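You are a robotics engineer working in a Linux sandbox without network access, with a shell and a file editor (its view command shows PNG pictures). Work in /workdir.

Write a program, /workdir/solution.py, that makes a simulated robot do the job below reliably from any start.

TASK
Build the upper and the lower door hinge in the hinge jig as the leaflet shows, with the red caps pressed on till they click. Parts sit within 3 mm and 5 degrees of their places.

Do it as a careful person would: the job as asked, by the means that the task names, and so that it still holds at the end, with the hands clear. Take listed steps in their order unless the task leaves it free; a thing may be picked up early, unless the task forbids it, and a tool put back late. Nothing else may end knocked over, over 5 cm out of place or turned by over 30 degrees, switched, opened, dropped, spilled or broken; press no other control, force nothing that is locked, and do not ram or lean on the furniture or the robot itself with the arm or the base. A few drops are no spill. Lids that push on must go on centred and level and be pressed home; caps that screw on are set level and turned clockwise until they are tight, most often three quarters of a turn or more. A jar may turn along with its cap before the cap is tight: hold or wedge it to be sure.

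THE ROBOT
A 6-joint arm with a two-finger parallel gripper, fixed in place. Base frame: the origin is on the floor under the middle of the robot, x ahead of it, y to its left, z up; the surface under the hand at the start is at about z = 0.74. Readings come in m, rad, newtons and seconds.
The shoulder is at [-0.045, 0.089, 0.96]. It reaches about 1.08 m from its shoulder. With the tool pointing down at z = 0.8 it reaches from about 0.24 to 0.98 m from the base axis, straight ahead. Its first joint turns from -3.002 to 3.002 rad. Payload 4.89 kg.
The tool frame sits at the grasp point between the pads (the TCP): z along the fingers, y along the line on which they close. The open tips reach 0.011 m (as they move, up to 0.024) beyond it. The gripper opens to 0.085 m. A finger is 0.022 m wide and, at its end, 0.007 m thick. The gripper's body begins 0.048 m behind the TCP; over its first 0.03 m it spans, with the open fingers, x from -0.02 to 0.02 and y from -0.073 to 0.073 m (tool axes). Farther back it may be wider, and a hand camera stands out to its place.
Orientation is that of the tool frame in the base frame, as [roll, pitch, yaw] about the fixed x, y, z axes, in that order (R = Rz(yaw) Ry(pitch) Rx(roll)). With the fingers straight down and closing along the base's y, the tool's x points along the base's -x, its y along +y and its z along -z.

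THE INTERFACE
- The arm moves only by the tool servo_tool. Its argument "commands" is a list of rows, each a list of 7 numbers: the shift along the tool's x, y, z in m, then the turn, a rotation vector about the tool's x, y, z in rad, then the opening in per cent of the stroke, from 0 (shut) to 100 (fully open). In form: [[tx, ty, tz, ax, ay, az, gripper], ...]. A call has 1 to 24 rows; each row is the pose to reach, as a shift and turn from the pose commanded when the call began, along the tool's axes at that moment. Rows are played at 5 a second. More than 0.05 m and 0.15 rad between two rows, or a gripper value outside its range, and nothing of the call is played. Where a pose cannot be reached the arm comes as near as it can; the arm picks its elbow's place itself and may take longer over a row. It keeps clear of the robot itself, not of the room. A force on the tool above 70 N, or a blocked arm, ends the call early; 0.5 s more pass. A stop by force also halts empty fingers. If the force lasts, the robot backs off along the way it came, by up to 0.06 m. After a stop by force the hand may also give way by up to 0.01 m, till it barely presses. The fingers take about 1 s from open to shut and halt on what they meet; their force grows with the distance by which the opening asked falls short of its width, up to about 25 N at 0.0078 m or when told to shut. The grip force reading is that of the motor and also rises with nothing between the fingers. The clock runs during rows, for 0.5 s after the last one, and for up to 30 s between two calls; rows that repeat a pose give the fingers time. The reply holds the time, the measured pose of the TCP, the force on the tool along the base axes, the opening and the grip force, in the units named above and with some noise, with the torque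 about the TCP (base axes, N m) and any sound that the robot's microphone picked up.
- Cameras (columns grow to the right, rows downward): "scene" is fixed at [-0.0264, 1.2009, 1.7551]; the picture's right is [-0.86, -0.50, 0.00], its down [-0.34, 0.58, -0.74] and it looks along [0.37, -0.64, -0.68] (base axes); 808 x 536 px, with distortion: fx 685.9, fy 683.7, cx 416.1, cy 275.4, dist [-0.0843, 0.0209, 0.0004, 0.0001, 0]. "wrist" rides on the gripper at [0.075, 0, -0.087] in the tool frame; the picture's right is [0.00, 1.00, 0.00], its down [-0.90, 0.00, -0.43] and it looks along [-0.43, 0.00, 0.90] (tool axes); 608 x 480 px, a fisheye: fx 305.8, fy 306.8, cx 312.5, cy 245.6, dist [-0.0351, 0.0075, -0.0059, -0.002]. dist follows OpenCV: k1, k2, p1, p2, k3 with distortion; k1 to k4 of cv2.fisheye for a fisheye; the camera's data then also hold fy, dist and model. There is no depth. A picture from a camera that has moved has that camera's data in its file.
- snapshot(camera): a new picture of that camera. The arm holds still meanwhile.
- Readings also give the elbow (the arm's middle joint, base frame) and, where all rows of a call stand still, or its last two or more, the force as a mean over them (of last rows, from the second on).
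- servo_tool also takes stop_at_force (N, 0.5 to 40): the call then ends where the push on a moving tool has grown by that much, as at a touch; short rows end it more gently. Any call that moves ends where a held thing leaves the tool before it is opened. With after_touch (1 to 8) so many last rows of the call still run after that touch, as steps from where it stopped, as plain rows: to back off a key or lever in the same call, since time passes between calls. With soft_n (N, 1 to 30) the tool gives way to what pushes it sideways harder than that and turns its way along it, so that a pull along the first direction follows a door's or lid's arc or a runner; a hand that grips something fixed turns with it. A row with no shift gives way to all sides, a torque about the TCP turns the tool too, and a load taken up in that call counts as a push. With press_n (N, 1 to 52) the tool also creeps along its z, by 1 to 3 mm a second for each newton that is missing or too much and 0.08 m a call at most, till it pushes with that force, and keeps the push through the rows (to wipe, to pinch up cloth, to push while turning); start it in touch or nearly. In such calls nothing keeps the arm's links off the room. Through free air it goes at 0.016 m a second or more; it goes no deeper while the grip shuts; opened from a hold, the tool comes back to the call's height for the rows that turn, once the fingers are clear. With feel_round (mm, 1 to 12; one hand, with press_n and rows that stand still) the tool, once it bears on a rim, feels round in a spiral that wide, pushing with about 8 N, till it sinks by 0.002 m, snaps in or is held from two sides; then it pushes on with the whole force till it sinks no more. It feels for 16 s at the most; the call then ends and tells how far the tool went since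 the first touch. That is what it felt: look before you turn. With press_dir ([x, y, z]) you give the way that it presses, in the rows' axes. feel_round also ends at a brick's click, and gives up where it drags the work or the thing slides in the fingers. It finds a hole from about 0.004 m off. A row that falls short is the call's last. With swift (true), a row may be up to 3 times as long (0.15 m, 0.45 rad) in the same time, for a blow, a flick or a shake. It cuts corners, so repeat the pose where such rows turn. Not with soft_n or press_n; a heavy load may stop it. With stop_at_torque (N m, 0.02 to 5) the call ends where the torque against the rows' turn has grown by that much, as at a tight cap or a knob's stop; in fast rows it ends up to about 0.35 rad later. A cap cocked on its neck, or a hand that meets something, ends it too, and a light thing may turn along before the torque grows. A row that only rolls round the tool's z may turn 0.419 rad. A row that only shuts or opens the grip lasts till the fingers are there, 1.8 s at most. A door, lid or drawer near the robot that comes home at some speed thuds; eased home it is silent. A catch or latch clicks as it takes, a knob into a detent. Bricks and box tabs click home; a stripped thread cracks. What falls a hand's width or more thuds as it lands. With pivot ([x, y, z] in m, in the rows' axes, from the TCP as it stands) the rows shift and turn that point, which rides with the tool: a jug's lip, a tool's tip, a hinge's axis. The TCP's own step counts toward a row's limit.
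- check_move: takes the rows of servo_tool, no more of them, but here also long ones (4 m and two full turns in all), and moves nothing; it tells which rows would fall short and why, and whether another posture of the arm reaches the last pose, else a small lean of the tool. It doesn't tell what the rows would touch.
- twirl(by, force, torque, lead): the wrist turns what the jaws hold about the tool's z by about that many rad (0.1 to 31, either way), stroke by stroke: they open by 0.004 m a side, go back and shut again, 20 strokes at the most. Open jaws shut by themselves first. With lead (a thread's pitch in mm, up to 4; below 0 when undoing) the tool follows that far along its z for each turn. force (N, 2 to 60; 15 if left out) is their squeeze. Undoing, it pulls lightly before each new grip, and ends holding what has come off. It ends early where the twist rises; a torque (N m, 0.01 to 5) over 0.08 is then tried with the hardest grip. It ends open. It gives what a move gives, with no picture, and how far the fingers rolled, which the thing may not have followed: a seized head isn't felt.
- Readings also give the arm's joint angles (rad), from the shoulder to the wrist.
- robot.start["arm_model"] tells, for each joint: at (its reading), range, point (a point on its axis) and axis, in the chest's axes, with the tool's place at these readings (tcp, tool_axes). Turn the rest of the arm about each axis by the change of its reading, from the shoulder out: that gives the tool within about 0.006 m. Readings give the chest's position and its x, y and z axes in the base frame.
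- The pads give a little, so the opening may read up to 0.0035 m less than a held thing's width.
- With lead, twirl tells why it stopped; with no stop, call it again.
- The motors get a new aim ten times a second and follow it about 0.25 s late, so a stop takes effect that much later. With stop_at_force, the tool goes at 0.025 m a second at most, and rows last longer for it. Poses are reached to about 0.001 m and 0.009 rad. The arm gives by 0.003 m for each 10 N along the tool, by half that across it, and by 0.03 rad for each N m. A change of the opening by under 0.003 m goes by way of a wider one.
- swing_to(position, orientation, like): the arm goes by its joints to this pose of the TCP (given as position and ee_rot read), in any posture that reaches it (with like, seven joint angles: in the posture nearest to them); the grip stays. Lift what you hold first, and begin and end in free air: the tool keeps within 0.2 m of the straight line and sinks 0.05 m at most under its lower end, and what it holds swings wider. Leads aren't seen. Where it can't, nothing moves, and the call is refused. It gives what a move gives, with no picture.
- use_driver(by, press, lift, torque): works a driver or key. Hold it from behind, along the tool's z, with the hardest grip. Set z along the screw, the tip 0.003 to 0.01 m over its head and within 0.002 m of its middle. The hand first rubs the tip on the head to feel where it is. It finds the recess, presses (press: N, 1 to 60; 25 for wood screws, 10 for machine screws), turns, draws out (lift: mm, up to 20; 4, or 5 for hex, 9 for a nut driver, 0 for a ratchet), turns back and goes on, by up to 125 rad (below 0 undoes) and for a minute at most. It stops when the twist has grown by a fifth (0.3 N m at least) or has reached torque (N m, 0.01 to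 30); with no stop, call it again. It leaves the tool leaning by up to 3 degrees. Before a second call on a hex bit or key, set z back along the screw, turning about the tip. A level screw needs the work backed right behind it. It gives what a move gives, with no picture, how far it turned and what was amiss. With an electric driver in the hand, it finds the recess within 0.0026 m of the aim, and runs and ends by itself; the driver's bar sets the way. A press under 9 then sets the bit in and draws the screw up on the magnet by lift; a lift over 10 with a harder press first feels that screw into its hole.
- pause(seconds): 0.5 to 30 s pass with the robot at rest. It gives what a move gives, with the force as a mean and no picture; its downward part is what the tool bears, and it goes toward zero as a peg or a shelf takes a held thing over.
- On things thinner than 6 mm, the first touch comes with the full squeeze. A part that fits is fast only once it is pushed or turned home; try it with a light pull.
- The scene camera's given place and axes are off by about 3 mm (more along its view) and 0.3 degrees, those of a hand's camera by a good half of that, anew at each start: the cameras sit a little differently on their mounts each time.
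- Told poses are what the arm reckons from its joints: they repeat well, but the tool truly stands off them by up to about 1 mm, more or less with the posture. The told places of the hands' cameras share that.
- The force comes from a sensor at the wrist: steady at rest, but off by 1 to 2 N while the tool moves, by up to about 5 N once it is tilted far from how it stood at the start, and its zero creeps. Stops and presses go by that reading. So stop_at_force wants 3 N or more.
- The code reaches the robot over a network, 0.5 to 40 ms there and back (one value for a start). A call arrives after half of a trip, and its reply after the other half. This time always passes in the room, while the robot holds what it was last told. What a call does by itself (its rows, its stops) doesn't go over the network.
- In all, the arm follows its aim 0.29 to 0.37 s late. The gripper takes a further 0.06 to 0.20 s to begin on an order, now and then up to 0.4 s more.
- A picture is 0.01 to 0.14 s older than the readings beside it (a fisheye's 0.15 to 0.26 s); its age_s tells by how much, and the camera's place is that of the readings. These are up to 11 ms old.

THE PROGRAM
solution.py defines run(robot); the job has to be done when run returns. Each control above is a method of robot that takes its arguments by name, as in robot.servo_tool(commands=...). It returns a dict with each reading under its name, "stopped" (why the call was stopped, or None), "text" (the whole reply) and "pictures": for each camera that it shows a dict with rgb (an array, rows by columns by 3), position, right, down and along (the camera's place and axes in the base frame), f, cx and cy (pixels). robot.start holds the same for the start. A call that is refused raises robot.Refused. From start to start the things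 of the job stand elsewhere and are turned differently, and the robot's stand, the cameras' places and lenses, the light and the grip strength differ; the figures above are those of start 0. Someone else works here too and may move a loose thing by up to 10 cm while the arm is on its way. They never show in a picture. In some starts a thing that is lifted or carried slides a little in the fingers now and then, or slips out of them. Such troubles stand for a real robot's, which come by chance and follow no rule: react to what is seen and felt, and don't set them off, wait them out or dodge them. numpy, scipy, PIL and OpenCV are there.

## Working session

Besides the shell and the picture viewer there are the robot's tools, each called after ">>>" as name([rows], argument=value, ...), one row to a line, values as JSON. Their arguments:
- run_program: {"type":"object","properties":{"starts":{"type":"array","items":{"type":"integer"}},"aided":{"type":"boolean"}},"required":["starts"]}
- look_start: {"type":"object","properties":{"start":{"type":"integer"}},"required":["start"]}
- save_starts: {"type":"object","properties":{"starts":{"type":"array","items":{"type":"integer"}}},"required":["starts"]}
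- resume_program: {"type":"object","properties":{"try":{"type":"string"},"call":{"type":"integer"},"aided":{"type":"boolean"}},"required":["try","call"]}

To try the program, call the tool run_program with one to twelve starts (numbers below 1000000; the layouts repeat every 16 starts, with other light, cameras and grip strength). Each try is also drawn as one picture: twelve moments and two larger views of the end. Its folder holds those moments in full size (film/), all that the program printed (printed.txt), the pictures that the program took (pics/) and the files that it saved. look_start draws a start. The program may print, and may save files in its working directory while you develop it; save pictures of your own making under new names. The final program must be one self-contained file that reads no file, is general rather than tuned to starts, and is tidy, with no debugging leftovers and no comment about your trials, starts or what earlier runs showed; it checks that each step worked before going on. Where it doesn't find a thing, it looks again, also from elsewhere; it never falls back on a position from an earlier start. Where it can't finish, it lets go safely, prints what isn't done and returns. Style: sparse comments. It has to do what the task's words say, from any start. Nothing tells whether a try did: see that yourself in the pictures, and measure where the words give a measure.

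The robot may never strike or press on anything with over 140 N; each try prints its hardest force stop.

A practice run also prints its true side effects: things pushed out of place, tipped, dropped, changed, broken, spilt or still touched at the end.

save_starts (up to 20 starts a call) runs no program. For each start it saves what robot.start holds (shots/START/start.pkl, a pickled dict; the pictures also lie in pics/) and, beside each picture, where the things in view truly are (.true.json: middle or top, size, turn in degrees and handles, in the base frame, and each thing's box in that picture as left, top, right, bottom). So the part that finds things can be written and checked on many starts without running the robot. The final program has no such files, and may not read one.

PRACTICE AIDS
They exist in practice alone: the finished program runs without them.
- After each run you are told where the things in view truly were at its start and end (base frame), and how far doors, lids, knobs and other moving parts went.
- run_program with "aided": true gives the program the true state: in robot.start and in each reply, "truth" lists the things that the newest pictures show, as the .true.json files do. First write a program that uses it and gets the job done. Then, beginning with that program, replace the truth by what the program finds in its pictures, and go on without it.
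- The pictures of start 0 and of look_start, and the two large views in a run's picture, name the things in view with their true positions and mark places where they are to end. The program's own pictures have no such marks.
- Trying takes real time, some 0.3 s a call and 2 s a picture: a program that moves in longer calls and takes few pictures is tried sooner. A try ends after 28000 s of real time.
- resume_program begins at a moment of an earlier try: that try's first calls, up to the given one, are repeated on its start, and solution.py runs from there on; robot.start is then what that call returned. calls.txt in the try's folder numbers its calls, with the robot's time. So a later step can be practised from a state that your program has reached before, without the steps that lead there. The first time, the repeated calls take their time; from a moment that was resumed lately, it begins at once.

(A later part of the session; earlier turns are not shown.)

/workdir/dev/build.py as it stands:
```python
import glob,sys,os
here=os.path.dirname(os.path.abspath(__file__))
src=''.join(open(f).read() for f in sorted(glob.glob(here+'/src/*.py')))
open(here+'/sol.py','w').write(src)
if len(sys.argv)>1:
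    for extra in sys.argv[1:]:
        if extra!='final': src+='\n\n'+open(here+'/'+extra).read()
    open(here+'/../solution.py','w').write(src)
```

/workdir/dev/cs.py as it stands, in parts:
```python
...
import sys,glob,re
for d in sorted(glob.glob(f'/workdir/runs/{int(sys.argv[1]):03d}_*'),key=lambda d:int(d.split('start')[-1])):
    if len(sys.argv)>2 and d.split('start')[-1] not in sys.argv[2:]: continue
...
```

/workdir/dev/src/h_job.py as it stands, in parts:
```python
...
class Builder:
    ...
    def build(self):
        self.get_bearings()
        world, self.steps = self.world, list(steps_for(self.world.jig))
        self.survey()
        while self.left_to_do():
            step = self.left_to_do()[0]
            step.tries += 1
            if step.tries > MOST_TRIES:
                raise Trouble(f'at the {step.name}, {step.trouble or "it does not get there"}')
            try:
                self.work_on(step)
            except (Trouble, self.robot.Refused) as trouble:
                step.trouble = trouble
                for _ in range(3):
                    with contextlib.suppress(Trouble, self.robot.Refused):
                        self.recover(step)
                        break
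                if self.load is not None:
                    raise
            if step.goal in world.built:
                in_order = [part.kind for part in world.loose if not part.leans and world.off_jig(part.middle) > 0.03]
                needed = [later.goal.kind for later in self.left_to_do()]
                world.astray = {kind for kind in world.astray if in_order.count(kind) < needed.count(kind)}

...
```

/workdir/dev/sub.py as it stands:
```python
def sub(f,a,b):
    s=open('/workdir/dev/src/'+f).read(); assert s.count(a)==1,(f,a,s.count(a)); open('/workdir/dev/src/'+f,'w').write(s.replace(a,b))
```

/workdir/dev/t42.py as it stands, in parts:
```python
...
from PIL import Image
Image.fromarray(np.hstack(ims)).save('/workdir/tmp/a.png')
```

>>> run_program(starts=[128,129,130,131,132,133,134,135])

```text
start 128: the program ran to its end; ended at 535 s after 286 calls; force stops 0; side effects: none; picture: runs/020_start128/film.png
truly, at the start (base frame, m): hinge pin middle [0.499, 0.728, 0.777], turned -43.0 degrees; short hinge bracket middle [0.581, -0.184, 0.76], turned 66.0 degrees; short hinge leaf middle [0.447, 0.091, 0.758], turned -147.0 degrees; flanged bush middle [0.4, 0.445, 0.748], turned 130.0 degrees; flanged bush middle [0.575, 0.523, 0.758], turned -92.0 degrees; nylon washer middle [0.643, 0.625, 0.761], turned -92.0 degrees; hinge pin middle [0.355, 0.508, 0.777], turned -76.0 degrees; long hinge bracket middle [0.645, -0.048, 0.76], turned -31.0 degrees; long hinge leaf middle [0.347, -0.055, 0.758], turned 30.0 degrees; flanged bush middle [0.482, 0.608, 0.748], turned 30.0 degrees; flanged bush middle [0.573, 0.471, 0.758], turned -92.0 degrees; nylon washer middle [0.641, 0.573, 0.761], turned -92.0 degrees;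 red locking cap middle [0.37, 0.357, 0.748], turned -172.0 degrees; red locking cap middle [0.483, 0.406, 0.748], turned -97.0 degrees
truly, at the end (base frame, m): short hinge bracket middle [0.595, 0.34, 0.78], turned -91.0 degrees; short hinge leaf middle [0.58, 0.325, 0.802], turned 180.0 degrees; nylon washer middle [0.58, 0.205, 0.816], turned 164.0 degrees; long hinge bracket middle [0.605, 0.205, 0.78], turned -90.0 degrees; long hinge leaf middle [0.58, 0.18, 0.802], turned 180.0 degrees; nylon washer middle [0.58, 0.34, 0.816], turned -50.0 degrees; red locking cap middle [0.58, 0.205, 0.827], turned 158.0 degrees; red locking cap middle [0.58, 0.34, 0.827], turned -107.0 degrees; leaflet middle [0.816, 0.197, 0.873], turned -90.0 degrees; peg board middle [0.639, 0.549, 0.753], turned -92.0 degrees
Both hinges are built.

start 129: the program ran to its end; ended at 519 s after 278 calls; force stops 0; side effects: none; picture: runs/020_start129/film.png
truly, at the start (base frame, m): hinge pin middle [0.611, -0.406, 0.777], turned 45.0 degrees; short hinge bracket middle [0.174, -1.015, 0.76], turned -2.0 degrees; short hinge leaf middle [0.143, -0.593, 0.758], turned 139.0 degrees; flanged bush middle [0.346, -0.38, 0.748], turned -24.0 degrees; flanged bush middle [0.434, -0.492, 0.758], turned -135.0 degrees; nylon washer middle [0.554, -0.465, 0.761], turned -135.0 degrees; hinge pin middle [0.501, -0.703, 0.777], turned -67.0 degrees; long hinge bracket middle [-0.057, -0.938, 0.76], turned 24.0 degrees; long hinge leaf middle [0.055, -0.801, 0.758], turned 2.0 degrees; flanged bush middle [0.411, -0.804, 0.748], turned 96.0 degrees; flanged bush middle [0.397, -0.529, 0.758], turned -135.0 degrees; nylon washer middle [0.517, -0.501,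 0.761], turned -135.0 degrees; red locking cap middle [0.694, -0.571, 0.748], turned 129.0 degrees; red locking cap middle [0.5, -0.312, 0.748], turned -18.0 degrees; peg board middle [0.499, -0.52, 0.753], turned -135.0 degrees
truly, at the end (base frame, m): short hinge bracket middle [0.343, -0.64, 0.78], turned -135.0 degrees; short hinge leaf middle [0.322, -0.64, 0.802], turned 134.0 degrees; nylon washer middle [0.237, -0.724, 0.816], turned -165.0 degrees; long hinge bracket middle [0.254, -0.742, 0.78], turned -136.0 degrees; long hinge leaf middle [0.219, -0.742, 0.802], turned 134.0 degrees; nylon washer middle [0.332, -0.629, 0.816], turned -151.0 degrees; red locking cap middle [0.332, -0.629, 0.827], turned 100.0 degrees; red locking cap middle [0.237, -0.725, 0.827], turned -45.0 degrees; leaflet middle [0.496, -0.933, 0.873], turned -130.0 degrees; peg board middle [0.499, -0.52, 0.753], turned -135.0 degrees
Both hinges are built.

start 130: the program ran to its end; ended at 577 s after 302 calls; force stops 0; side effects: none; picture: runs/020_start130/film.png
truly, at the start (base frame, m): hinge pin middle [0.346, 0.694, 0.777], turned 82.0 degrees; short hinge bracket middle [0.729, 0.366, 0.76], turned 76.0 degrees; short hinge leaf middle [0.46, 0.053, 0.758], turned -38.0 degrees; flanged bush middle [0.691, 0.451, 0.748], turned 44.0 degrees; flanged bush middle [0.555, 0.559, 0.758], turned -90.0 degrees; nylon washer middle [0.62, 0.663, 0.761], turned -90.0 degrees; hinge pin middle [0.761, 0.489, 0.777], turned -22.0 degrees; long hinge bracket middle [0.679, 0.028, 0.76], turned 172.0 degrees; long hinge leaf middle [0.731, 0.132, 0.758], turned -165.0 degrees; flanged bush middle [0.649, 0.758, 0.748], turned -91.0 degrees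; flanged bush middle [0.555, 0.507, 0.758], turned -90.0 degrees; nylon washer middle [0.62, 0.611, 0.761], turned -90.0 degrees; red locking cap middle [0.441, 0.47, 0.748], turned 12.0 degrees; red locking cap middle [0.692, 0.689, 0.758], turned -171.0 degrees
truly, at the end (base frame, m): short hinge bracket middle [0.595, 0.39, 0.78], turned -91.0 degrees; short hinge leaf middle [0.581, 0.375, 0.802], turned -180.0 degrees; nylon washer middle [0.58, 0.255, 0.816], turned -65.0 degrees; long hinge bracket middle [0.605, 0.255, 0.78], turned -90.0 degrees; long hinge leaf middle [0.58, 0.23, 0.802], turned 180.0 degrees; nylon washer middle [0.58, 0.39, 0.816], turned -105.0 degrees; red locking cap middle [0.58, 0.39, 0.827], turned -3.0 degrees; red locking cap middle [0.58, 0.255, 0.827], turned 144.0 degrees; peg board middle [0.62, 0.585, 0.753], turned -90.0 degrees; leaflet middle [0.917, 0.364, 0.873], turned -92.0 degrees
Both hinges are built.

start 131: the program ran to its end; ended at 482 s after 255 calls; force stops 0; side effects: none; picture: runs/020_start131/film.png
truly, at the start (base frame, m): hinge pin middle [0.5, 0.38, 0.777], turned -154.0 degrees; short hinge bracket middle [0.618, -0.089, 0.76], turned -97.0 degrees; short hinge leaf middle [0.476, 0.15, 0.758], turned -164.0 degrees; flanged bush middle [0.501, 0.241, 0.748], turned -35.0 degrees; flanged bush middle [0.617, 0.426, 0.758], turned -85.0 degrees; nylon washer middle [0.673, 0.535, 0.761], turned -85.0 degrees; hinge pin middle [0.736, 0.305, 0.748], turned 9.0 degrees; long hinge bracket middle [0.722, -0.183, 0.76], turned -15.0 degrees; long hinge leaf middle [0.49, -0.122, 0.758], turned 57.0 degrees; flanged bush middle [0.552, 0.073, 0.748], turned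 76.0 degrees; flanged bush middle [0.621, 0.375, 0.758], turned -85.0 degrees; nylon washer middle [0.677, 0.483, 0.761], turned -85.0 degrees; red locking cap middle [0.953, 0.378, 0.748], turned 94.0 degrees; red locking cap middle [0.773, 0.21, 0.748], turned -157.0 degrees
truly, at the end (base frame, m): short hinge bracket middle [0.645, 0.24, 0.78], turned -90.0 degrees; short hinge leaf middle [0.63, 0.225, 0.802], turned -180.0 degrees; nylon washer middle [0.63, 0.105, 0.816], turned -136.0 degrees; long hinge bracket middle [0.655, 0.105, 0.78], turned -90.0 degrees; long hinge leaf middle [0.63, 0.079, 0.802], turned -180.0 degrees; nylon washer middle [0.63, 0.24, 0.816], turned -106.0 degrees; red locking cap middle [0.63, 0.105, 0.827], turned 108.0 degrees; red locking cap middle [0.63, 0.24, 0.827], turned -156.0 degrees; leaflet middle [0.927, 0.093, 0.873], turned -82.0 degrees; peg board middle [0.679, 0.457, 0.753], turned -85.0 degrees
Both hinges are built.

start 132: the program ran to its end; ended at 523 s after 272 calls; force stops 0; side effects: none; picture: runs/020_start132/film.png
truly, at the start (base frame, m): hinge pin middle [0.541, 0.422, 0.777], turned 46.0 degrees; short hinge bracket middle [0.543, 0.017, 0.76], turned 103.0 degrees; short hinge leaf middle [0.772, 0.302, 0.758], turned 48.0 degrees; flanged bush middle [0.602, 0.698, 0.758], turned 143.0 degrees; flanged bush middle [0.611, 0.564, 0.758], turned -89.0 degrees; nylon washer middle [0.675, 0.669, 0.761], turned -89.0 degrees; hinge pin middle [0.673, 0.749, 0.777], turned -57.0 degrees; long hinge bracket middle [0.55, -0.117, 0.76], turned 95.0 degrees; long hinge leaf middle [0.471, 0.278, 0.758], turned -38.0 degrees; flanged bush middle [0.473, 0.511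, 0.748], turned 21.0 degrees; flanged bush middle [0.611, 0.513, 0.758], turned -89.0 degrees; nylon washer middle [0.675, 0.617, 0.761], turned -89.0 degrees; red locking cap middle [0.75, 0.623, 0.758], turned 109.0 degrees; red locking cap middle [0.515, 0.582, 0.748], turned -49.0 degrees; peg board middle [0.675, 0.591, 0.753], turned -89.0 degrees
truly, at the end (base frame, m): short hinge bracket middle [0.645, 0.39, 0.78], turned -90.0 degrees; short hinge leaf middle [0.63, 0.375, 0.802], turned 180.0 degrees; nylon washer middle [0.63, 0.255, 0.816], turned -120.0 degrees; long hinge bracket middle [0.655, 0.255, 0.78], turned -90.0 degrees; long hinge leaf middle [0.63, 0.23, 0.802], turned -180.0 degrees; nylon washer middle [0.63, 0.39, 0.816], turned -108.0 degrees; red locking cap middle [0.63, 0.255, 0.827], turned 94.0 degrees; red locking cap middle [0.63, 0.39, 0.827], turned -65.0 degrees; leaflet middle [0.946, 0.242, 0.873], turned -97.0 degrees; peg board middle [0.675, 0.591, 0.753], turned -89.0 degrees
Both hinges are built.

start 133: the program ran to its end; ended at 447 s after 249 calls; force stops 0; side effects: none; picture: runs/020_start133/film.png
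truly, at the start (base frame, m): hinge pin middle [0.691, 0.589, 0.787], turned -37.0 degrees; short hinge bracket middle [0.717, 0.129, 0.76], turned -104.0 degrees; short hinge leaf middle [0.506, 0.022, 0.758], turned 15.0 degrees; flanged bush middle [0.67, 0.476, 0.758], turned 150.0 degrees; flanged bush middle [0.542, 0.537, 0.758], turned -82.0 degrees; nylon washer middle [0.592, 0.649, 0.761], turned -82.0 degrees; hinge pin middle [0.79, 0.46, 0.777], turned -129.0 degrees; long hinge bracket middle [0.645, -0.024, 0.76], turned 176.0 degrees; long hinge leaf middle [0.521, -0.116, 0.758], turned -79.0 degrees; flanged bush middle [0.371, 0.603, 0.748], turned 24.0 degrees; flanged bush middle [0.55, 0.485, 0.758], turned -82.0 degrees; nylon washer middle [0.599, 0.598, 0.761], turned -82.0 degrees; red locking cap middle [0.806, 0.655, 0.748], turned 87.0 degrees; red locking cap middle [0.708, 0.365, 0.748], turned -70.0 degrees; peg board middle [0.603, 0.572, 0.753], turned -82.0 degrees
truly, at the end (base frame, m): short hinge bracket middle [0.595, 0.39, 0.78], turned -90.0 degrees; short hinge leaf middle [0.58, 0.375, 0.802], turned 180.0 degrees; nylon washer middle [0.58, 0.255, 0.816], turned -120.0 degrees; long hinge bracket middle [0.605, 0.255, 0.78], turned -90.0 degrees; long hinge leaf middle [0.579, 0.23, 0.802], turned -180.0 degrees; nylon washer middle [0.58, 0.39, 0.816], turned -90.0 degrees; red locking cap middle [0.58, 0.255, 0.827], turned 57.0 degrees; red locking cap middle [0.58, 0.39, 0.827], turned -70.0 degrees; peg board middle [0.603, 0.572, 0.753], turned -82.0 degrees; leaflet middle [0.893, 0.21, 0.873], turned -89.0 degrees
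Both hinges are built.

start 134: the program ran to its end; ended at 445 s after 250 calls; force stops 0; side effects: none; picture: runs/020_start134/film.png
truly, at the start (base frame, m): hinge pin middle [0.48, 0.508, 0.787], turned 152.0 degrees; short hinge bracket middle [0.782, -0.167, 0.76], turned -101.0 degrees; short hinge leaf middle [0.472, 0.018, 0.758], turned 105.0 degrees; flanged bush middle [0.631, 0.587, 0.748], turned -164.0 degrees; flanged bush middle [0.493, 0.391, 0.758], turned -91.0 degrees; nylon washer middle [0.56, 0.493, 0.761], turned -91.0 degrees; hinge pin middle [0.607, 0.458, 0.787], turned 22.0 degrees; long hinge bracket middle [0.61, -0.069, 0.76], turned 14.0 degrees; long hinge leaf middle [0.531, -0.251, 0.758], turned 13.0 degrees; flanged bush middle [0.626, 0.512, 0.758], turned -101.0 degrees; flanged bush middle [0.492, 0.339, 0.758], turned -91.0 degrees; nylon washer middle [0.559, 0.441, 0.761], turned -91.0 degrees; red locking cap middle [0.722, 0.086, 0.748], turned 71.0 degrees; red locking cap middle [0.818, 0.486, 0.748], turned -88.0 degrees
truly, at the end (base frame, m): short hinge bracket middle [0.595, 0.24, 0.78], turned -90.0 degrees; short hinge leaf middle [0.581, 0.225, 0.802], turned -180.0 degrees; nylon washer middle [0.58, 0.105, 0.816], turned -135.0 degrees; long hinge bracket middle [0.605, 0.106, 0.78], turned -90.0 degrees; long hinge leaf middle [0.58, 0.08, 0.802], turned 180.0 degrees; nylon washer middle [0.58, 0.24, 0.816], turned -105.0 degrees; red locking cap middle [0.58, 0.24, 0.827], turned 85.0 degrees; red locking cap middle [0.58, 0.105, 0.827], turned -118.0 degrees; leaflet middle [0.887, 0.176, 0.873], turned -85.0 degrees; peg board middle [0.558, 0.415, 0.753],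 turned -91.0 degrees
Both hinges are built.

start 135: the program ran to its end; ended at 439 s after 249 calls; force stops 0; side effects: none; picture: runs/020_start135/film.png
truly, at the start (base frame, m): hinge pin middle [0.706, 0.501, 0.787], turned 47.0 degrees; short hinge bracket middle [0.374, -0.114, 0.76], turned 99.0 degrees; short hinge leaf middle [0.363, 0.066, 0.758], turned -89.0 degrees; flanged bush middle [0.426, 0.307, 0.748], turned -75.0 degrees; flanged bush middle [0.555, 0.409, 0.758], turned -90.0 degrees; nylon washer middle [0.62, 0.513, 0.761], turned -90.0 degrees; hinge pin middle [0.738, 0.087, 0.777], turned 67.0 degrees; long hinge bracket middle [0.57, -0.183, 0.76], turned 117.0 degrees; long hinge leaf middle [0.525, -0.283, 0.758], turned 72.0 degrees; flanged bush middle [0.753, 0.313, 0.748], turned 126.0 degrees; flanged bush middle [0.555, 0.357, 0.758], turned -90.0 degrees; nylon washer middle [0.62, 0.461, 0.761], turned -90.0 degrees; red locking cap middle [0.798, 0.559, 0.748], turned 51.0 degrees; red locking cap middle [0.451, 0.388, 0.748], turned -110.0 degrees; peg board middle [0.62, 0.435, 0.753], turned -90.0 degrees
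truly, at the end (base frame, m): short hinge bracket middle [0.595, 0.24, 0.78], turned -90.0 degrees; short hinge leaf middle [0.58, 0.225, 0.802], turned -179.0 degrees; nylon washer middle [0.58, 0.105, 0.816], turned -136.0 degrees; long hinge bracket middle [0.605, 0.105, 0.78], turned -91.0 degrees; long hinge leaf middle [0.58, 0.08, 0.802], turned -180.0 degrees; nylon washer middle [0.58, 0.24, 0.816], turned -106.0 degrees; red locking cap middle [0.58, 0.105, 0.827], turned 21.0 degrees; red locking cap middle [0.58, 0.24, 0.827], turned -124.0 degrees; leaflet middle [0.902, 0.173, 0.873], turned -96.0 degrees; peg board middle [0.62, 0.435, 0.753], turned -90.0 degrees
Both hinges are built.
```

```bash
cd /workdir/runs; ls 020_start130; head -5 020_start130/calls.txt | cut -c1-300; ls 020_start130/film 020_start130/pics | head -40; cat 020_start130/printed.txt
```

```text
calls.txt
film
film.png
pics
printed.txt
solution.py
1 4.2 s servo_tool
2 4.3 s snapshot
3 7.7 s servo_tool
4 7.8 s snapshot
5 11.2 s servo_tool
020_start130/film:
00_0s.png
01_27s.png
02_65s.png
03_90s.png
04_114s.png
05_155s.png
06_188s.png
07_241s.png
08_308s.png
09_384s.png
10_486s.png
11_577s.png

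020_start130/pics:
000_scene.json
000_scene.png
000_wrist.json
000_wrist.png
002_wrist.json
002_wrist.png
005_wrist.json
005_wrist.png
007_wrist.json
007_wrist.png
010_wrist.json
010_wrist.png
014_wrist.json
014_wrist.png
016_wrist.json
016_wrist.png
019_wrist.json
019_wrist.png
021_wrist.json
021_wrist.png
024_wrist.json
024_wrist.png
026_wrist.json
026_wrist.png
029_wrist.json
Both hinges are built.
```

View /workdir/runs/020_start130/film.png

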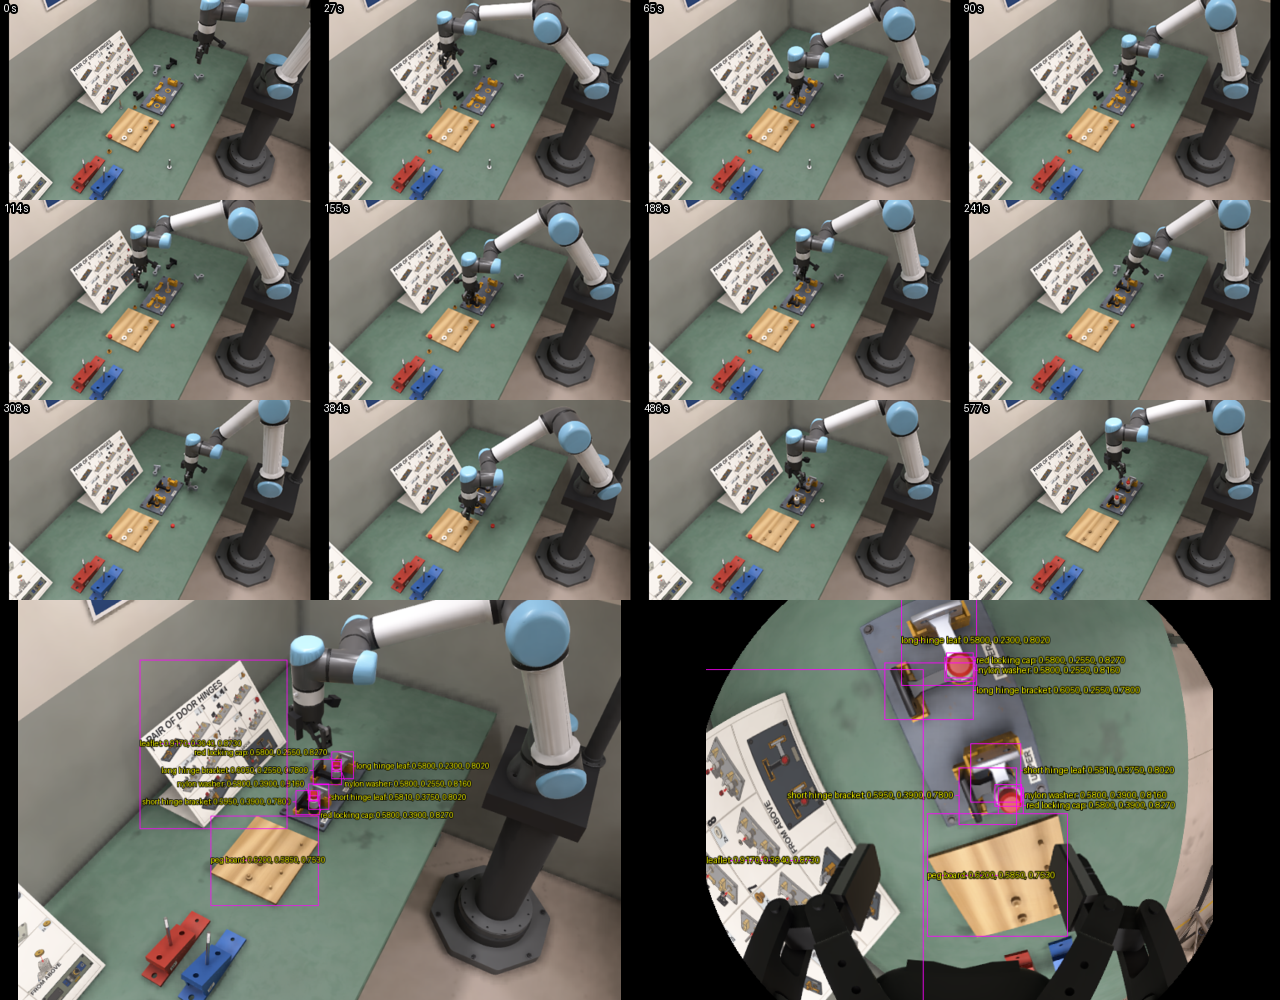

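```bash
cd /workdir/dev; python - <<'E'
from sub import sub
sub('h_job.py',"""                step.trouble = trouble
""","""                step.trouble = trouble
                print(f'The {step.name} needs another go: {trouble}.')
""")
E
python build.py final; rm -rf ../tmp/src_020; cp -r src ../tmp/src_020
```

```text
(no output)
```

>>> run_program(starts=[136,137,138,139,140,141,142,143])

```text
start 136: the program ran to its end; ended at 459 s after 253 calls; force stops 0; side effects: none; picture: runs/021_start136/film.png
truly, at the start (base frame, m): hinge pin middle [0.87, 0.143, 0.777], turned -175.0 degrees; short hinge bracket middle [0.871, -0.113, 0.76], turned -37.0 degrees; short hinge leaf middle [0.827, -0.226, 0.758], turned 176.0 degrees; flanged bush middle [0.757, 0.485, 0.748], turned -147.0 degrees; flanged bush middle [0.705, 0.309, 0.758], turned -90.0 degrees; nylon washer middle [0.77, 0.413, 0.761], turned -90.0 degrees; hinge pin middle [0.866, 0.245, 0.787], turned 16.0 degrees; long hinge bracket middle [0.808, -0.397, 0.76], turned -36.0 degrees; long hinge leaf middle [0.582, -0.388, 0.758], turned -24.0 degrees; flanged bush middle [0.559, 0.231, 0.748], turned 172.0 degrees; flanged bush middle [0.705, 0.257, 0.758], turned -90.0 degrees; nylon washer middle [0.77, 0.361, 0.761], turned -90.0 degrees; red locking cap middle [0.627, 0.235, 0.748], turned 99.0 degrees; red locking cap middle [0.609, 0.126, 0.748], turned 19.0 degrees; peg board middle [0.77, 0.335, 0.753], turned -90.0 degrees
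truly, at the end (base frame, m): short hinge bracket middle [0.745, 0.139, 0.78], turned -90.0 degrees; short hinge leaf middle [0.73, 0.125, 0.802], turned -179.0 degrees; nylon washer middle [0.73, 0.005, 0.816], turned -44.0 degrees; long hinge bracket middle [0.755, 0.005, 0.78], turned -90.0 degrees; long hinge leaf middle [0.73, -0.019, 0.802], turned -180.0 degrees; nylon washer middle [0.73, 0.14, 0.816], turned -45.0 degrees; red locking cap middle [0.73, 0.005, 0.827], turned 84.0 degrees; red locking cap middle [0.73, 0.14, 0.827], turned 19.0 degrees; leaflet middle [1.064, -0.011, 0.873], turned -90.0 degrees; peg board middle [0.77, 0.335, 0.753], turned -90.0 degrees
Both hinges are built.

start 137: the program ran to its end; ended at 435 s after 256 calls; force stops 0; side effects: none; picture: runs/021_start137/film.png
truly, at the start (base frame, m): hinge pin middle [0.758, 0.015, 0.777], turned -68.0 degrees; short hinge bracket middle [0.712, -0.243, 0.76], turned 121.0 degrees; short hinge leaf middle [0.639, -0.154, 0.758], turned -66.0 degrees; flanged bush middle [0.762, 0.54, 0.748], turned 54.0 degrees; flanged bush middle [0.618, 0.34, 0.758], turned -86.0 degrees; nylon washer middle [0.676, 0.448, 0.761], turned -86.0 degrees; hinge pin middle [0.376, 0.351, 0.777], turned 37.0 degrees; long hinge bracket middle [0.875, -0.189, 0.76], turned 18.0 degrees; long hinge leaf middle [0.455, -0.303, 0.758], turned -46.0 degrees; flanged bush middle [0.533, 0.124, 0.748], turned -2.0 degrees; flanged bush middle [0.622, 0.288, 0.758], turned -86.0 degrees; nylon washer middle [0.68, 0.396, 0.761], turned -86.0 degrees; red locking cap middle [0.756, 0.1, 0.748], turned 63.0 degrees; red locking cap middle [0.392, 0.161, 0.748], turned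 1.0 degrees; leaflet middle [0.935, 0.107, 0.873], turned -97.0 degrees; peg board middle [0.682, 0.37, 0.753], turned -86.0 degrees
truly, at the end (base frame, m): short hinge bracket middle [0.645, 0.19, 0.78], turned -90.0 degrees; short hinge leaf middle [0.63, 0.175, 0.802], turned -180.0 degrees; nylon washer middle [0.63, 0.055, 0.816], turned -120.0 degrees; long hinge bracket middle [0.655, 0.055, 0.78], turned -90.0 degrees; long hinge leaf middle [0.63, 0.03, 0.802], turned 180.0 degrees; nylon washer middle [0.63, 0.19, 0.816], turned -107.0 degrees; red locking cap middle [0.63, 0.19, 0.827], turned 78.0 degrees; red locking cap middle [0.629, 0.055, 0.827], turned -14.0 degrees; leaflet middle [0.935, 0.107, 0.873], turned -97.0 degrees; peg board middle [0.682, 0.37, 0.753], turned -86.0 degrees
Both hinges are built.

start 138: the program ran to its end; ended at 492 s after 276 calls; force stops 0; side effects: none; picture: runs/021_start138/film.png
truly, at the start (base frame, m): hinge pin middle [0.761, 0.175, 0.777], turned -78.0 degrees; short hinge bracket middle [0.419, 0.166, 0.76], turned -30.0 degrees; short hinge leaf middle [0.538, -0.044, 0.758], turned 165.0 degrees; flanged bush middle [0.799, 0.49, 0.748], turned -168.0 degrees; flanged bush middle [0.548, 0.441, 0.758], turned -94.0 degrees; nylon washer middle [0.621, 0.54, 0.761], turned -94.0 degrees; hinge pin middle [0.752, 0.222, 0.777], turned -58.0 degrees; long hinge bracket middle [0.837, -0.117, 0.76], turned 32.0 degrees; long hinge leaf middle [0.438, 0.004, 0.758], turned -111.0 degrees; flanged bush middle [0.465, 0.599, 0.748], turned 1.0 degrees; flanged bush middle [0.544, 0.389, 0.758], turned -94.0 degrees; nylon washer middle [0.617, 0.488, 0.761], turned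 -94.0 degrees; red locking cap middle [0.451, 0.271, 0.748], turned -13.0 degrees; red locking cap middle [0.58, 0.628, 0.748], turned 16.0 degrees; leaflet middle [0.911, 0.186, 0.873], turned -94.0 degrees
truly, at the end (base frame, m): short hinge bracket middle [0.595, 0.29, 0.78], turned -90.0 degrees; short hinge leaf middle [0.58, 0.275, 0.802], turned -179.0 degrees; nylon washer middle [0.58, 0.155, 0.816], turned -120.0 degrees; long hinge bracket middle [0.605, 0.155, 0.78], turned -90.0 degrees; long hinge leaf middle [0.58, 0.13, 0.802], turned -180.0 degrees; nylon washer middle [0.58, 0.29, 0.816], turned -105.0 degrees; red locking cap middle [0.58, 0.29, 0.827], turned -13.0 degrees; red locking cap middle [0.58, 0.155, 0.827], turned -30.0 degrees; peg board middle [0.615, 0.462, 0.753], turned -94.0 degrees; leaflet middle [0.911, 0.186, 0.873], turned -94.0 degrees
The bracket of the upper hinge needs another go: it is no longer where it was.
The bracket of the upper hinge needs another go: it slipped from the fingers.
Both hinges are built.

start 139: the program ran to its end; ended at 483 s after 251 calls; force stops 0; side effects: none; picture: runs/021_start139/film.png
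truly, at the start (base frame, m): hinge pin middle [0.725, 0.251, 0.777], turned 28.0 degrees; short hinge bracket middle [0.736, -0.109, 0.76], turned 155.0 degrees; short hinge leaf middle [0.438, 0.204, 0.758], turned 27.0 degrees; flanged bush middle [0.464, 0.54, 0.748], turned 27.0 degrees; flanged bush middle [0.555, 0.459, 0.758], turned -90.0 degrees; nylon washer middle [0.62, 0.563, 0.761], turned -90.0 degrees; hinge pin middle [0.75, 0.171, 0.777], turned 167.0 degrees; long hinge bracket middle [0.635, -0.168, 0.76], turned 19.0 degrees; long hinge leaf middle [0.708, 0.04, 0.758], turned -45.0 degrees; flanged bush middle [0.578, 0.594, 0.758], turned -46.0 degrees; flanged bush middle [0.555, 0.407, 0.758], turned -90.0 degrees; nylon washer middle [0.62, 0.511, 0.761], turned -90.0 degrees; red locking cap middle [0.756, 0.426, 0.748], turned 26.0 degrees; red locking cap middle [0.466, 0.312, 0.748], turned 39.0 degrees; leaflet middle [0.899, 0.269, 0.873], turned -88.0 degrees
truly, at the end (base frame, m): short hinge bracket middle [0.595, 0.29, 0.78], turned -90.0 degrees; short hinge leaf middle [0.58, 0.275, 0.802], turned 179.0 degrees; nylon washer middle [0.58, 0.155, 0.816], turned -75.0 degrees; long hinge bracket middle [0.605, 0.155, 0.78], turned -91.0 degrees; long hinge leaf middle [0.58, 0.13, 0.802], turned -180.0 degrees; nylon washer middle [0.58, 0.29, 0.816], turned -31.0 degrees; red locking cap middle [0.58, 0.155, 0.827], turned 10.0 degrees; red locking cap middle [0.58, 0.29, 0.827], turned 39.0 degrees; leaflet middle [0.899, 0.269, 0.873], turned -88.0 degrees; peg board middle [0.62, 0.485, 0.753], turned -90.0 degrees
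Both hinges are built.

start 140: the program ran to its end; ended at 572 s after 305 calls; force stops 0; side effects: none; picture: runs/021_start140/film.png
truly, at the start (base frame, m): hinge pin middle [0.406, 0.549, 0.777], turned 167.0 degrees; short hinge bracket middle [0.635, -0.111, 0.76], turned -23.0 degrees; short hinge leaf middle [0.715, -0.016, 0.758], turned 34.0 degrees; flanged bush middle [0.847, 0.382, 0.748], turned -137.0 degrees; flanged bush middle [0.578, 0.458, 0.758], turned -91.0 degrees; nylon washer middle [0.645, 0.561, 0.761], turned -91.0 degrees; hinge pin middle [0.687, 0.478, 0.787], turned -44.0 degrees; long hinge bracket middle [0.421, 0.012, 0.76], turned -109.0 degrees; long hinge leaf middle [0.608, -0.237, 0.758], turned 66.0 degrees; flanged bush middle [0.442, 0.236, 0.748], turned 1.0 degrees; flanged bush middle [0.577, 0.406, 0.758], turned -91.0 degrees; nylon washer middle [0.644, 0.509, 0.761], turned -91.0 degrees; red locking cap middle [0.444, 0.461, 0.748], turned -26.0 degrees; red locking cap middle [0.738, 0.33, 0.748], turned 166.0 degrees; peg board middle [0.644, 0.483, 0.753], turned -91.0 degrees
truly, at the end (base frame, m): short hinge bracket middle [0.595, 0.29, 0.78], turned -89.0 degrees; short hinge leaf middle [0.58, 0.274, 0.802], turned 180.0 degrees; nylon washer middle [0.58, 0.155, 0.816], turned -96.0 degrees; long hinge bracket middle [0.605, 0.156, 0.78], turned -90.0 degrees; long hinge leaf middle [0.58, 0.13, 0.802], turned -180.0 degrees; nylon washer middle [0.58, 0.29, 0.816], turned -106.0 degrees; red locking cap middle [0.58, 0.155, 0.827], turned -56.0 degrees; red locking cap middle [0.58, 0.29, 0.827], turned 166.0 degrees; peg board middle [0.644, 0.483, 0.753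], turned -91.0 degrees; leaflet middle [0.892, 0.086, 0.873], turned -96.0 degrees
The pin of the upper hinge needs another go: it slipped from the fingers.
The bracket of the upper hinge needs another go: it slipped from the fingers.
The bracket of the lower hinge needs another go: it slipped from the fingers.
The bush of the lower hinge needs another go: it is no longer where it was.
Both hinges are built.

start 141: the program ran to its end; ended at 465 s after 258 calls; force stops 0; side effects: none; picture: runs/021_start141/film.png
truly, at the start (base frame, m): hinge pin middle [0.808, 0.372, 0.777], turned -86.0 degrees; short hinge bracket middle [0.536, -0.187, 0.76], turned -41.0 degrees; short hinge leaf middle [0.617, -0.326, 0.758], turned 167.0 degrees; flanged bush middle [0.463, 0.11, 0.748], turned 90.0 degrees; flanged bush middle [0.548, 0.348, 0.758], turned -93.0 degrees; nylon washer middle [0.619, 0.449, 0.761], turned -93.0 degrees; hinge pin middle [0.708, 0.066, 0.777], turned -145.0 degrees; long hinge bracket middle [0.774, -0.185, 0.76], turned 44.0 degrees; long hinge leaf middle [0.387, 0.006, 0.758], turned 128.0 degrees; flanged bush middle [0.419, 0.361, 0.748], turned 129.0 degrees; flanged bush middle [0.546, 0.296, 0.758], turned -93.0 degrees; nylon washer middle [0.616, 0.397, 0.761], turned -93.0 degrees; red locking cap middle [0.607, 0.297, 0.758], turned -24.0 degrees; red locking cap middle [0.72, 0.184, 0.748], turned -114.0 degrees
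truly, at the end (base frame, m): short hinge bracket middle [0.595, 0.19, 0.78], turned -90.0 degrees; short hinge leaf middle [0.579, 0.175, 0.802], turned -180.0 degrees; nylon washer middle [0.58, 0.055, 0.816], turned -135.0 degrees; long hinge bracket middle [0.605, 0.055, 0.78], turned -90.0 degrees; long hinge leaf middle [0.58, 0.03, 0.802], turned -179.0 degrees; nylon washer middle [0.58, 0.19, 0.816], turned -106.0 degrees; red locking cap middle [0.58, 0.19, 0.827], turned -39.0 degrees; red locking cap middle [0.58, 0.055, 0.827], turned -129.0 degrees; leaflet middle [0.876, 0.12, 0.873], turned -91.0 degrees; peg board middle [0.615, 0.371, 0.753], turned -93.0 degrees
The bracket of the lower hinge needs another go: it is no longer where it was.
Both hinges are built.

start 142: the program ran to its end; ended at 447 s after 249 calls; force stops 0; side effects: none; picture: runs/021_start142/film.png
truly, at the start (base frame, m): hinge pin middle [0.38, 0.204, 0.777], turned -137.0 degrees; short hinge bracket middle [0.704, 0.245, 0.76], turned -51.0 degrees; short hinge leaf middle [0.609, -0.087, 0.758], turned 85.0 degrees; flanged bush middle [0.389, 0.296, 0.748], turned 18.0 degrees; flanged bush middle [0.555, 0.459, 0.758], turned -90.0 degrees; nylon washer middle [0.62, 0.563, 0.761], turned -90.0 degrees; hinge pin middle [0.46, 0.297, 0.777], turned 168.0 degrees; long hinge bracket middle [0.473, 0.139, 0.76], turned 5.0 degrees; long hinge leaf middle [0.831, -0.125, 0.758], turned 13.0 degrees; flanged bush middle [0.381, 0.425, 0.748], turned -143.0 degrees; flanged bush middle [0.555, 0.407, 0.758], turned -90.0 degrees; nylon washer middle [0.62, 0.511, 0.761], turned -90.0 degrees; red locking cap middle [0.736, 0.318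, 0.748], turned 140.0 degrees; red locking cap middle [0.417, 0.364, 0.748], turned -131.0 degrees
truly, at the end (base frame, m): short hinge bracket middle [0.595, 0.29, 0.78], turned -90.0 degrees; short hinge leaf middle [0.581, 0.275, 0.802], turned 180.0 degrees; nylon washer middle [0.58, 0.155, 0.816], turned -136.0 degrees; long hinge bracket middle [0.605, 0.155, 0.78], turned -90.0 degrees; long hinge leaf middle [0.58, 0.13, 0.802], turned 180.0 degrees; nylon washer middle [0.58, 0.291, 0.816], turned -106.0 degrees; red locking cap middle [0.58, 0.29, 0.827], turned 140.0 degrees; red locking cap middle [0.58, 0.155, 0.827], turned -161.0 degrees; leaflet middle [0.889, 0.267, 0.873], turned -85.0 degrees; peg board middle [0.62, 0.485, 0.753], turned -90.0 degrees
Both hinges are built.

start 143: the program ran to its end; ended at 432 s after 246 calls; force stops 0; side effects: none; picture: runs/021_start143/film.png
truly, at the start (base frame, m): hinge pin middle [0.855, 0.036, 0.787], turned -78.0 degrees; short hinge bracket middle [0.53, -0.499, 0.76], turned 157.0 degrees; short hinge leaf middle [0.594, -0.667, 0.758], turned 137.0 degrees; flanged bush middle [0.585, -0.106, 0.748], turned -160.0 degrees; flanged bush middle [0.788, -0.068, 0.758], turned -135.0 degrees; nylon washer middle [0.907, -0.04, 0.761], turned -135.0 degrees; hinge pin middle [0.873, -0.148, 0.787], turned -157.0 degrees; long hinge bracket middle [0.256, -0.324, 0.76], turned -140.0 degrees; long hinge leaf middle [0.404, -0.352, 0.758], turned 163.0 degrees; flanged bush middle [0.819, 0.004, 0.758], turned -83.0 degrees; flanged bush middle [0.751, -0.105, 0.758], turned -135.0 degrees; nylon washer middle [0.87, -0.077, 0.761], turned -135.0 degrees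; red locking cap middle [0.834, -0.261, 0.748], turned 61.0 degrees; red locking cap middle [1.014, -0.184, 0.748], turned -160.0 degrees
truly, at the end (base frame, m): short hinge bracket middle [0.696, -0.216, 0.78], turned -135.0 degrees; short hinge leaf middle [0.676, -0.216, 0.802], turned 135.0 degrees; nylon washer middle [0.59, -0.3, 0.816], turned -165.0 degrees; long hinge bracket middle [0.608, -0.318, 0.78], turned -136.0 degrees; long hinge leaf middle [0.573, -0.318, 0.802], turned 135.0 degrees; nylon washer middle [0.686, -0.205, 0.816], turned -152.0 degrees; red locking cap middle [0.686, -0.205, 0.827], turned 91.0 degrees; red locking cap middle [0.591, -0.3, 0.827], turned 170.0 degrees; leaflet middle [0.884, -0.47, 0.873], turned -130.0 degrees; peg board middle [0.852, -0.095, 0.753], turned -135.0 degrees
Both hinges are built.
```

```bash
cd /workdir/dev; cat > t46.py <<'E'
"""t46.py RUN: last wrist picture of each try, cropped"""
import sys,glob,cv2,numpy as np
ims=[]
for d in sorted(glob.glob(f'/workdir/runs/{int(sys.argv[1]):03d}_*')):
    f=sorted(glob.glob(d+'/pics/*_wrist.png'),key=lambda f:int(f.split('/')[-1].split('_')[0]))[-1]
    im=cv2.imread(f)[::-1,::-1][130:430,160:440]; im=cv2.resize(im,None,fx=1.4,fy=1.4,interpolation=cv2.INTER_CUBIC)
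    cv2.putText(im,d.split('start')[-1],(5,20),0,.7,(0,255,255),2); ims.append(im)
while len(ims)%4: ims.append(ims[0]*0)
cv2.imwrite('/workdir/tmp/a.png',np.vstack([np.hstack(ims[i:i+4]) for i in range(0,len(ims),4)]))
E
python t46.py 21
```

```text
(no output)
```

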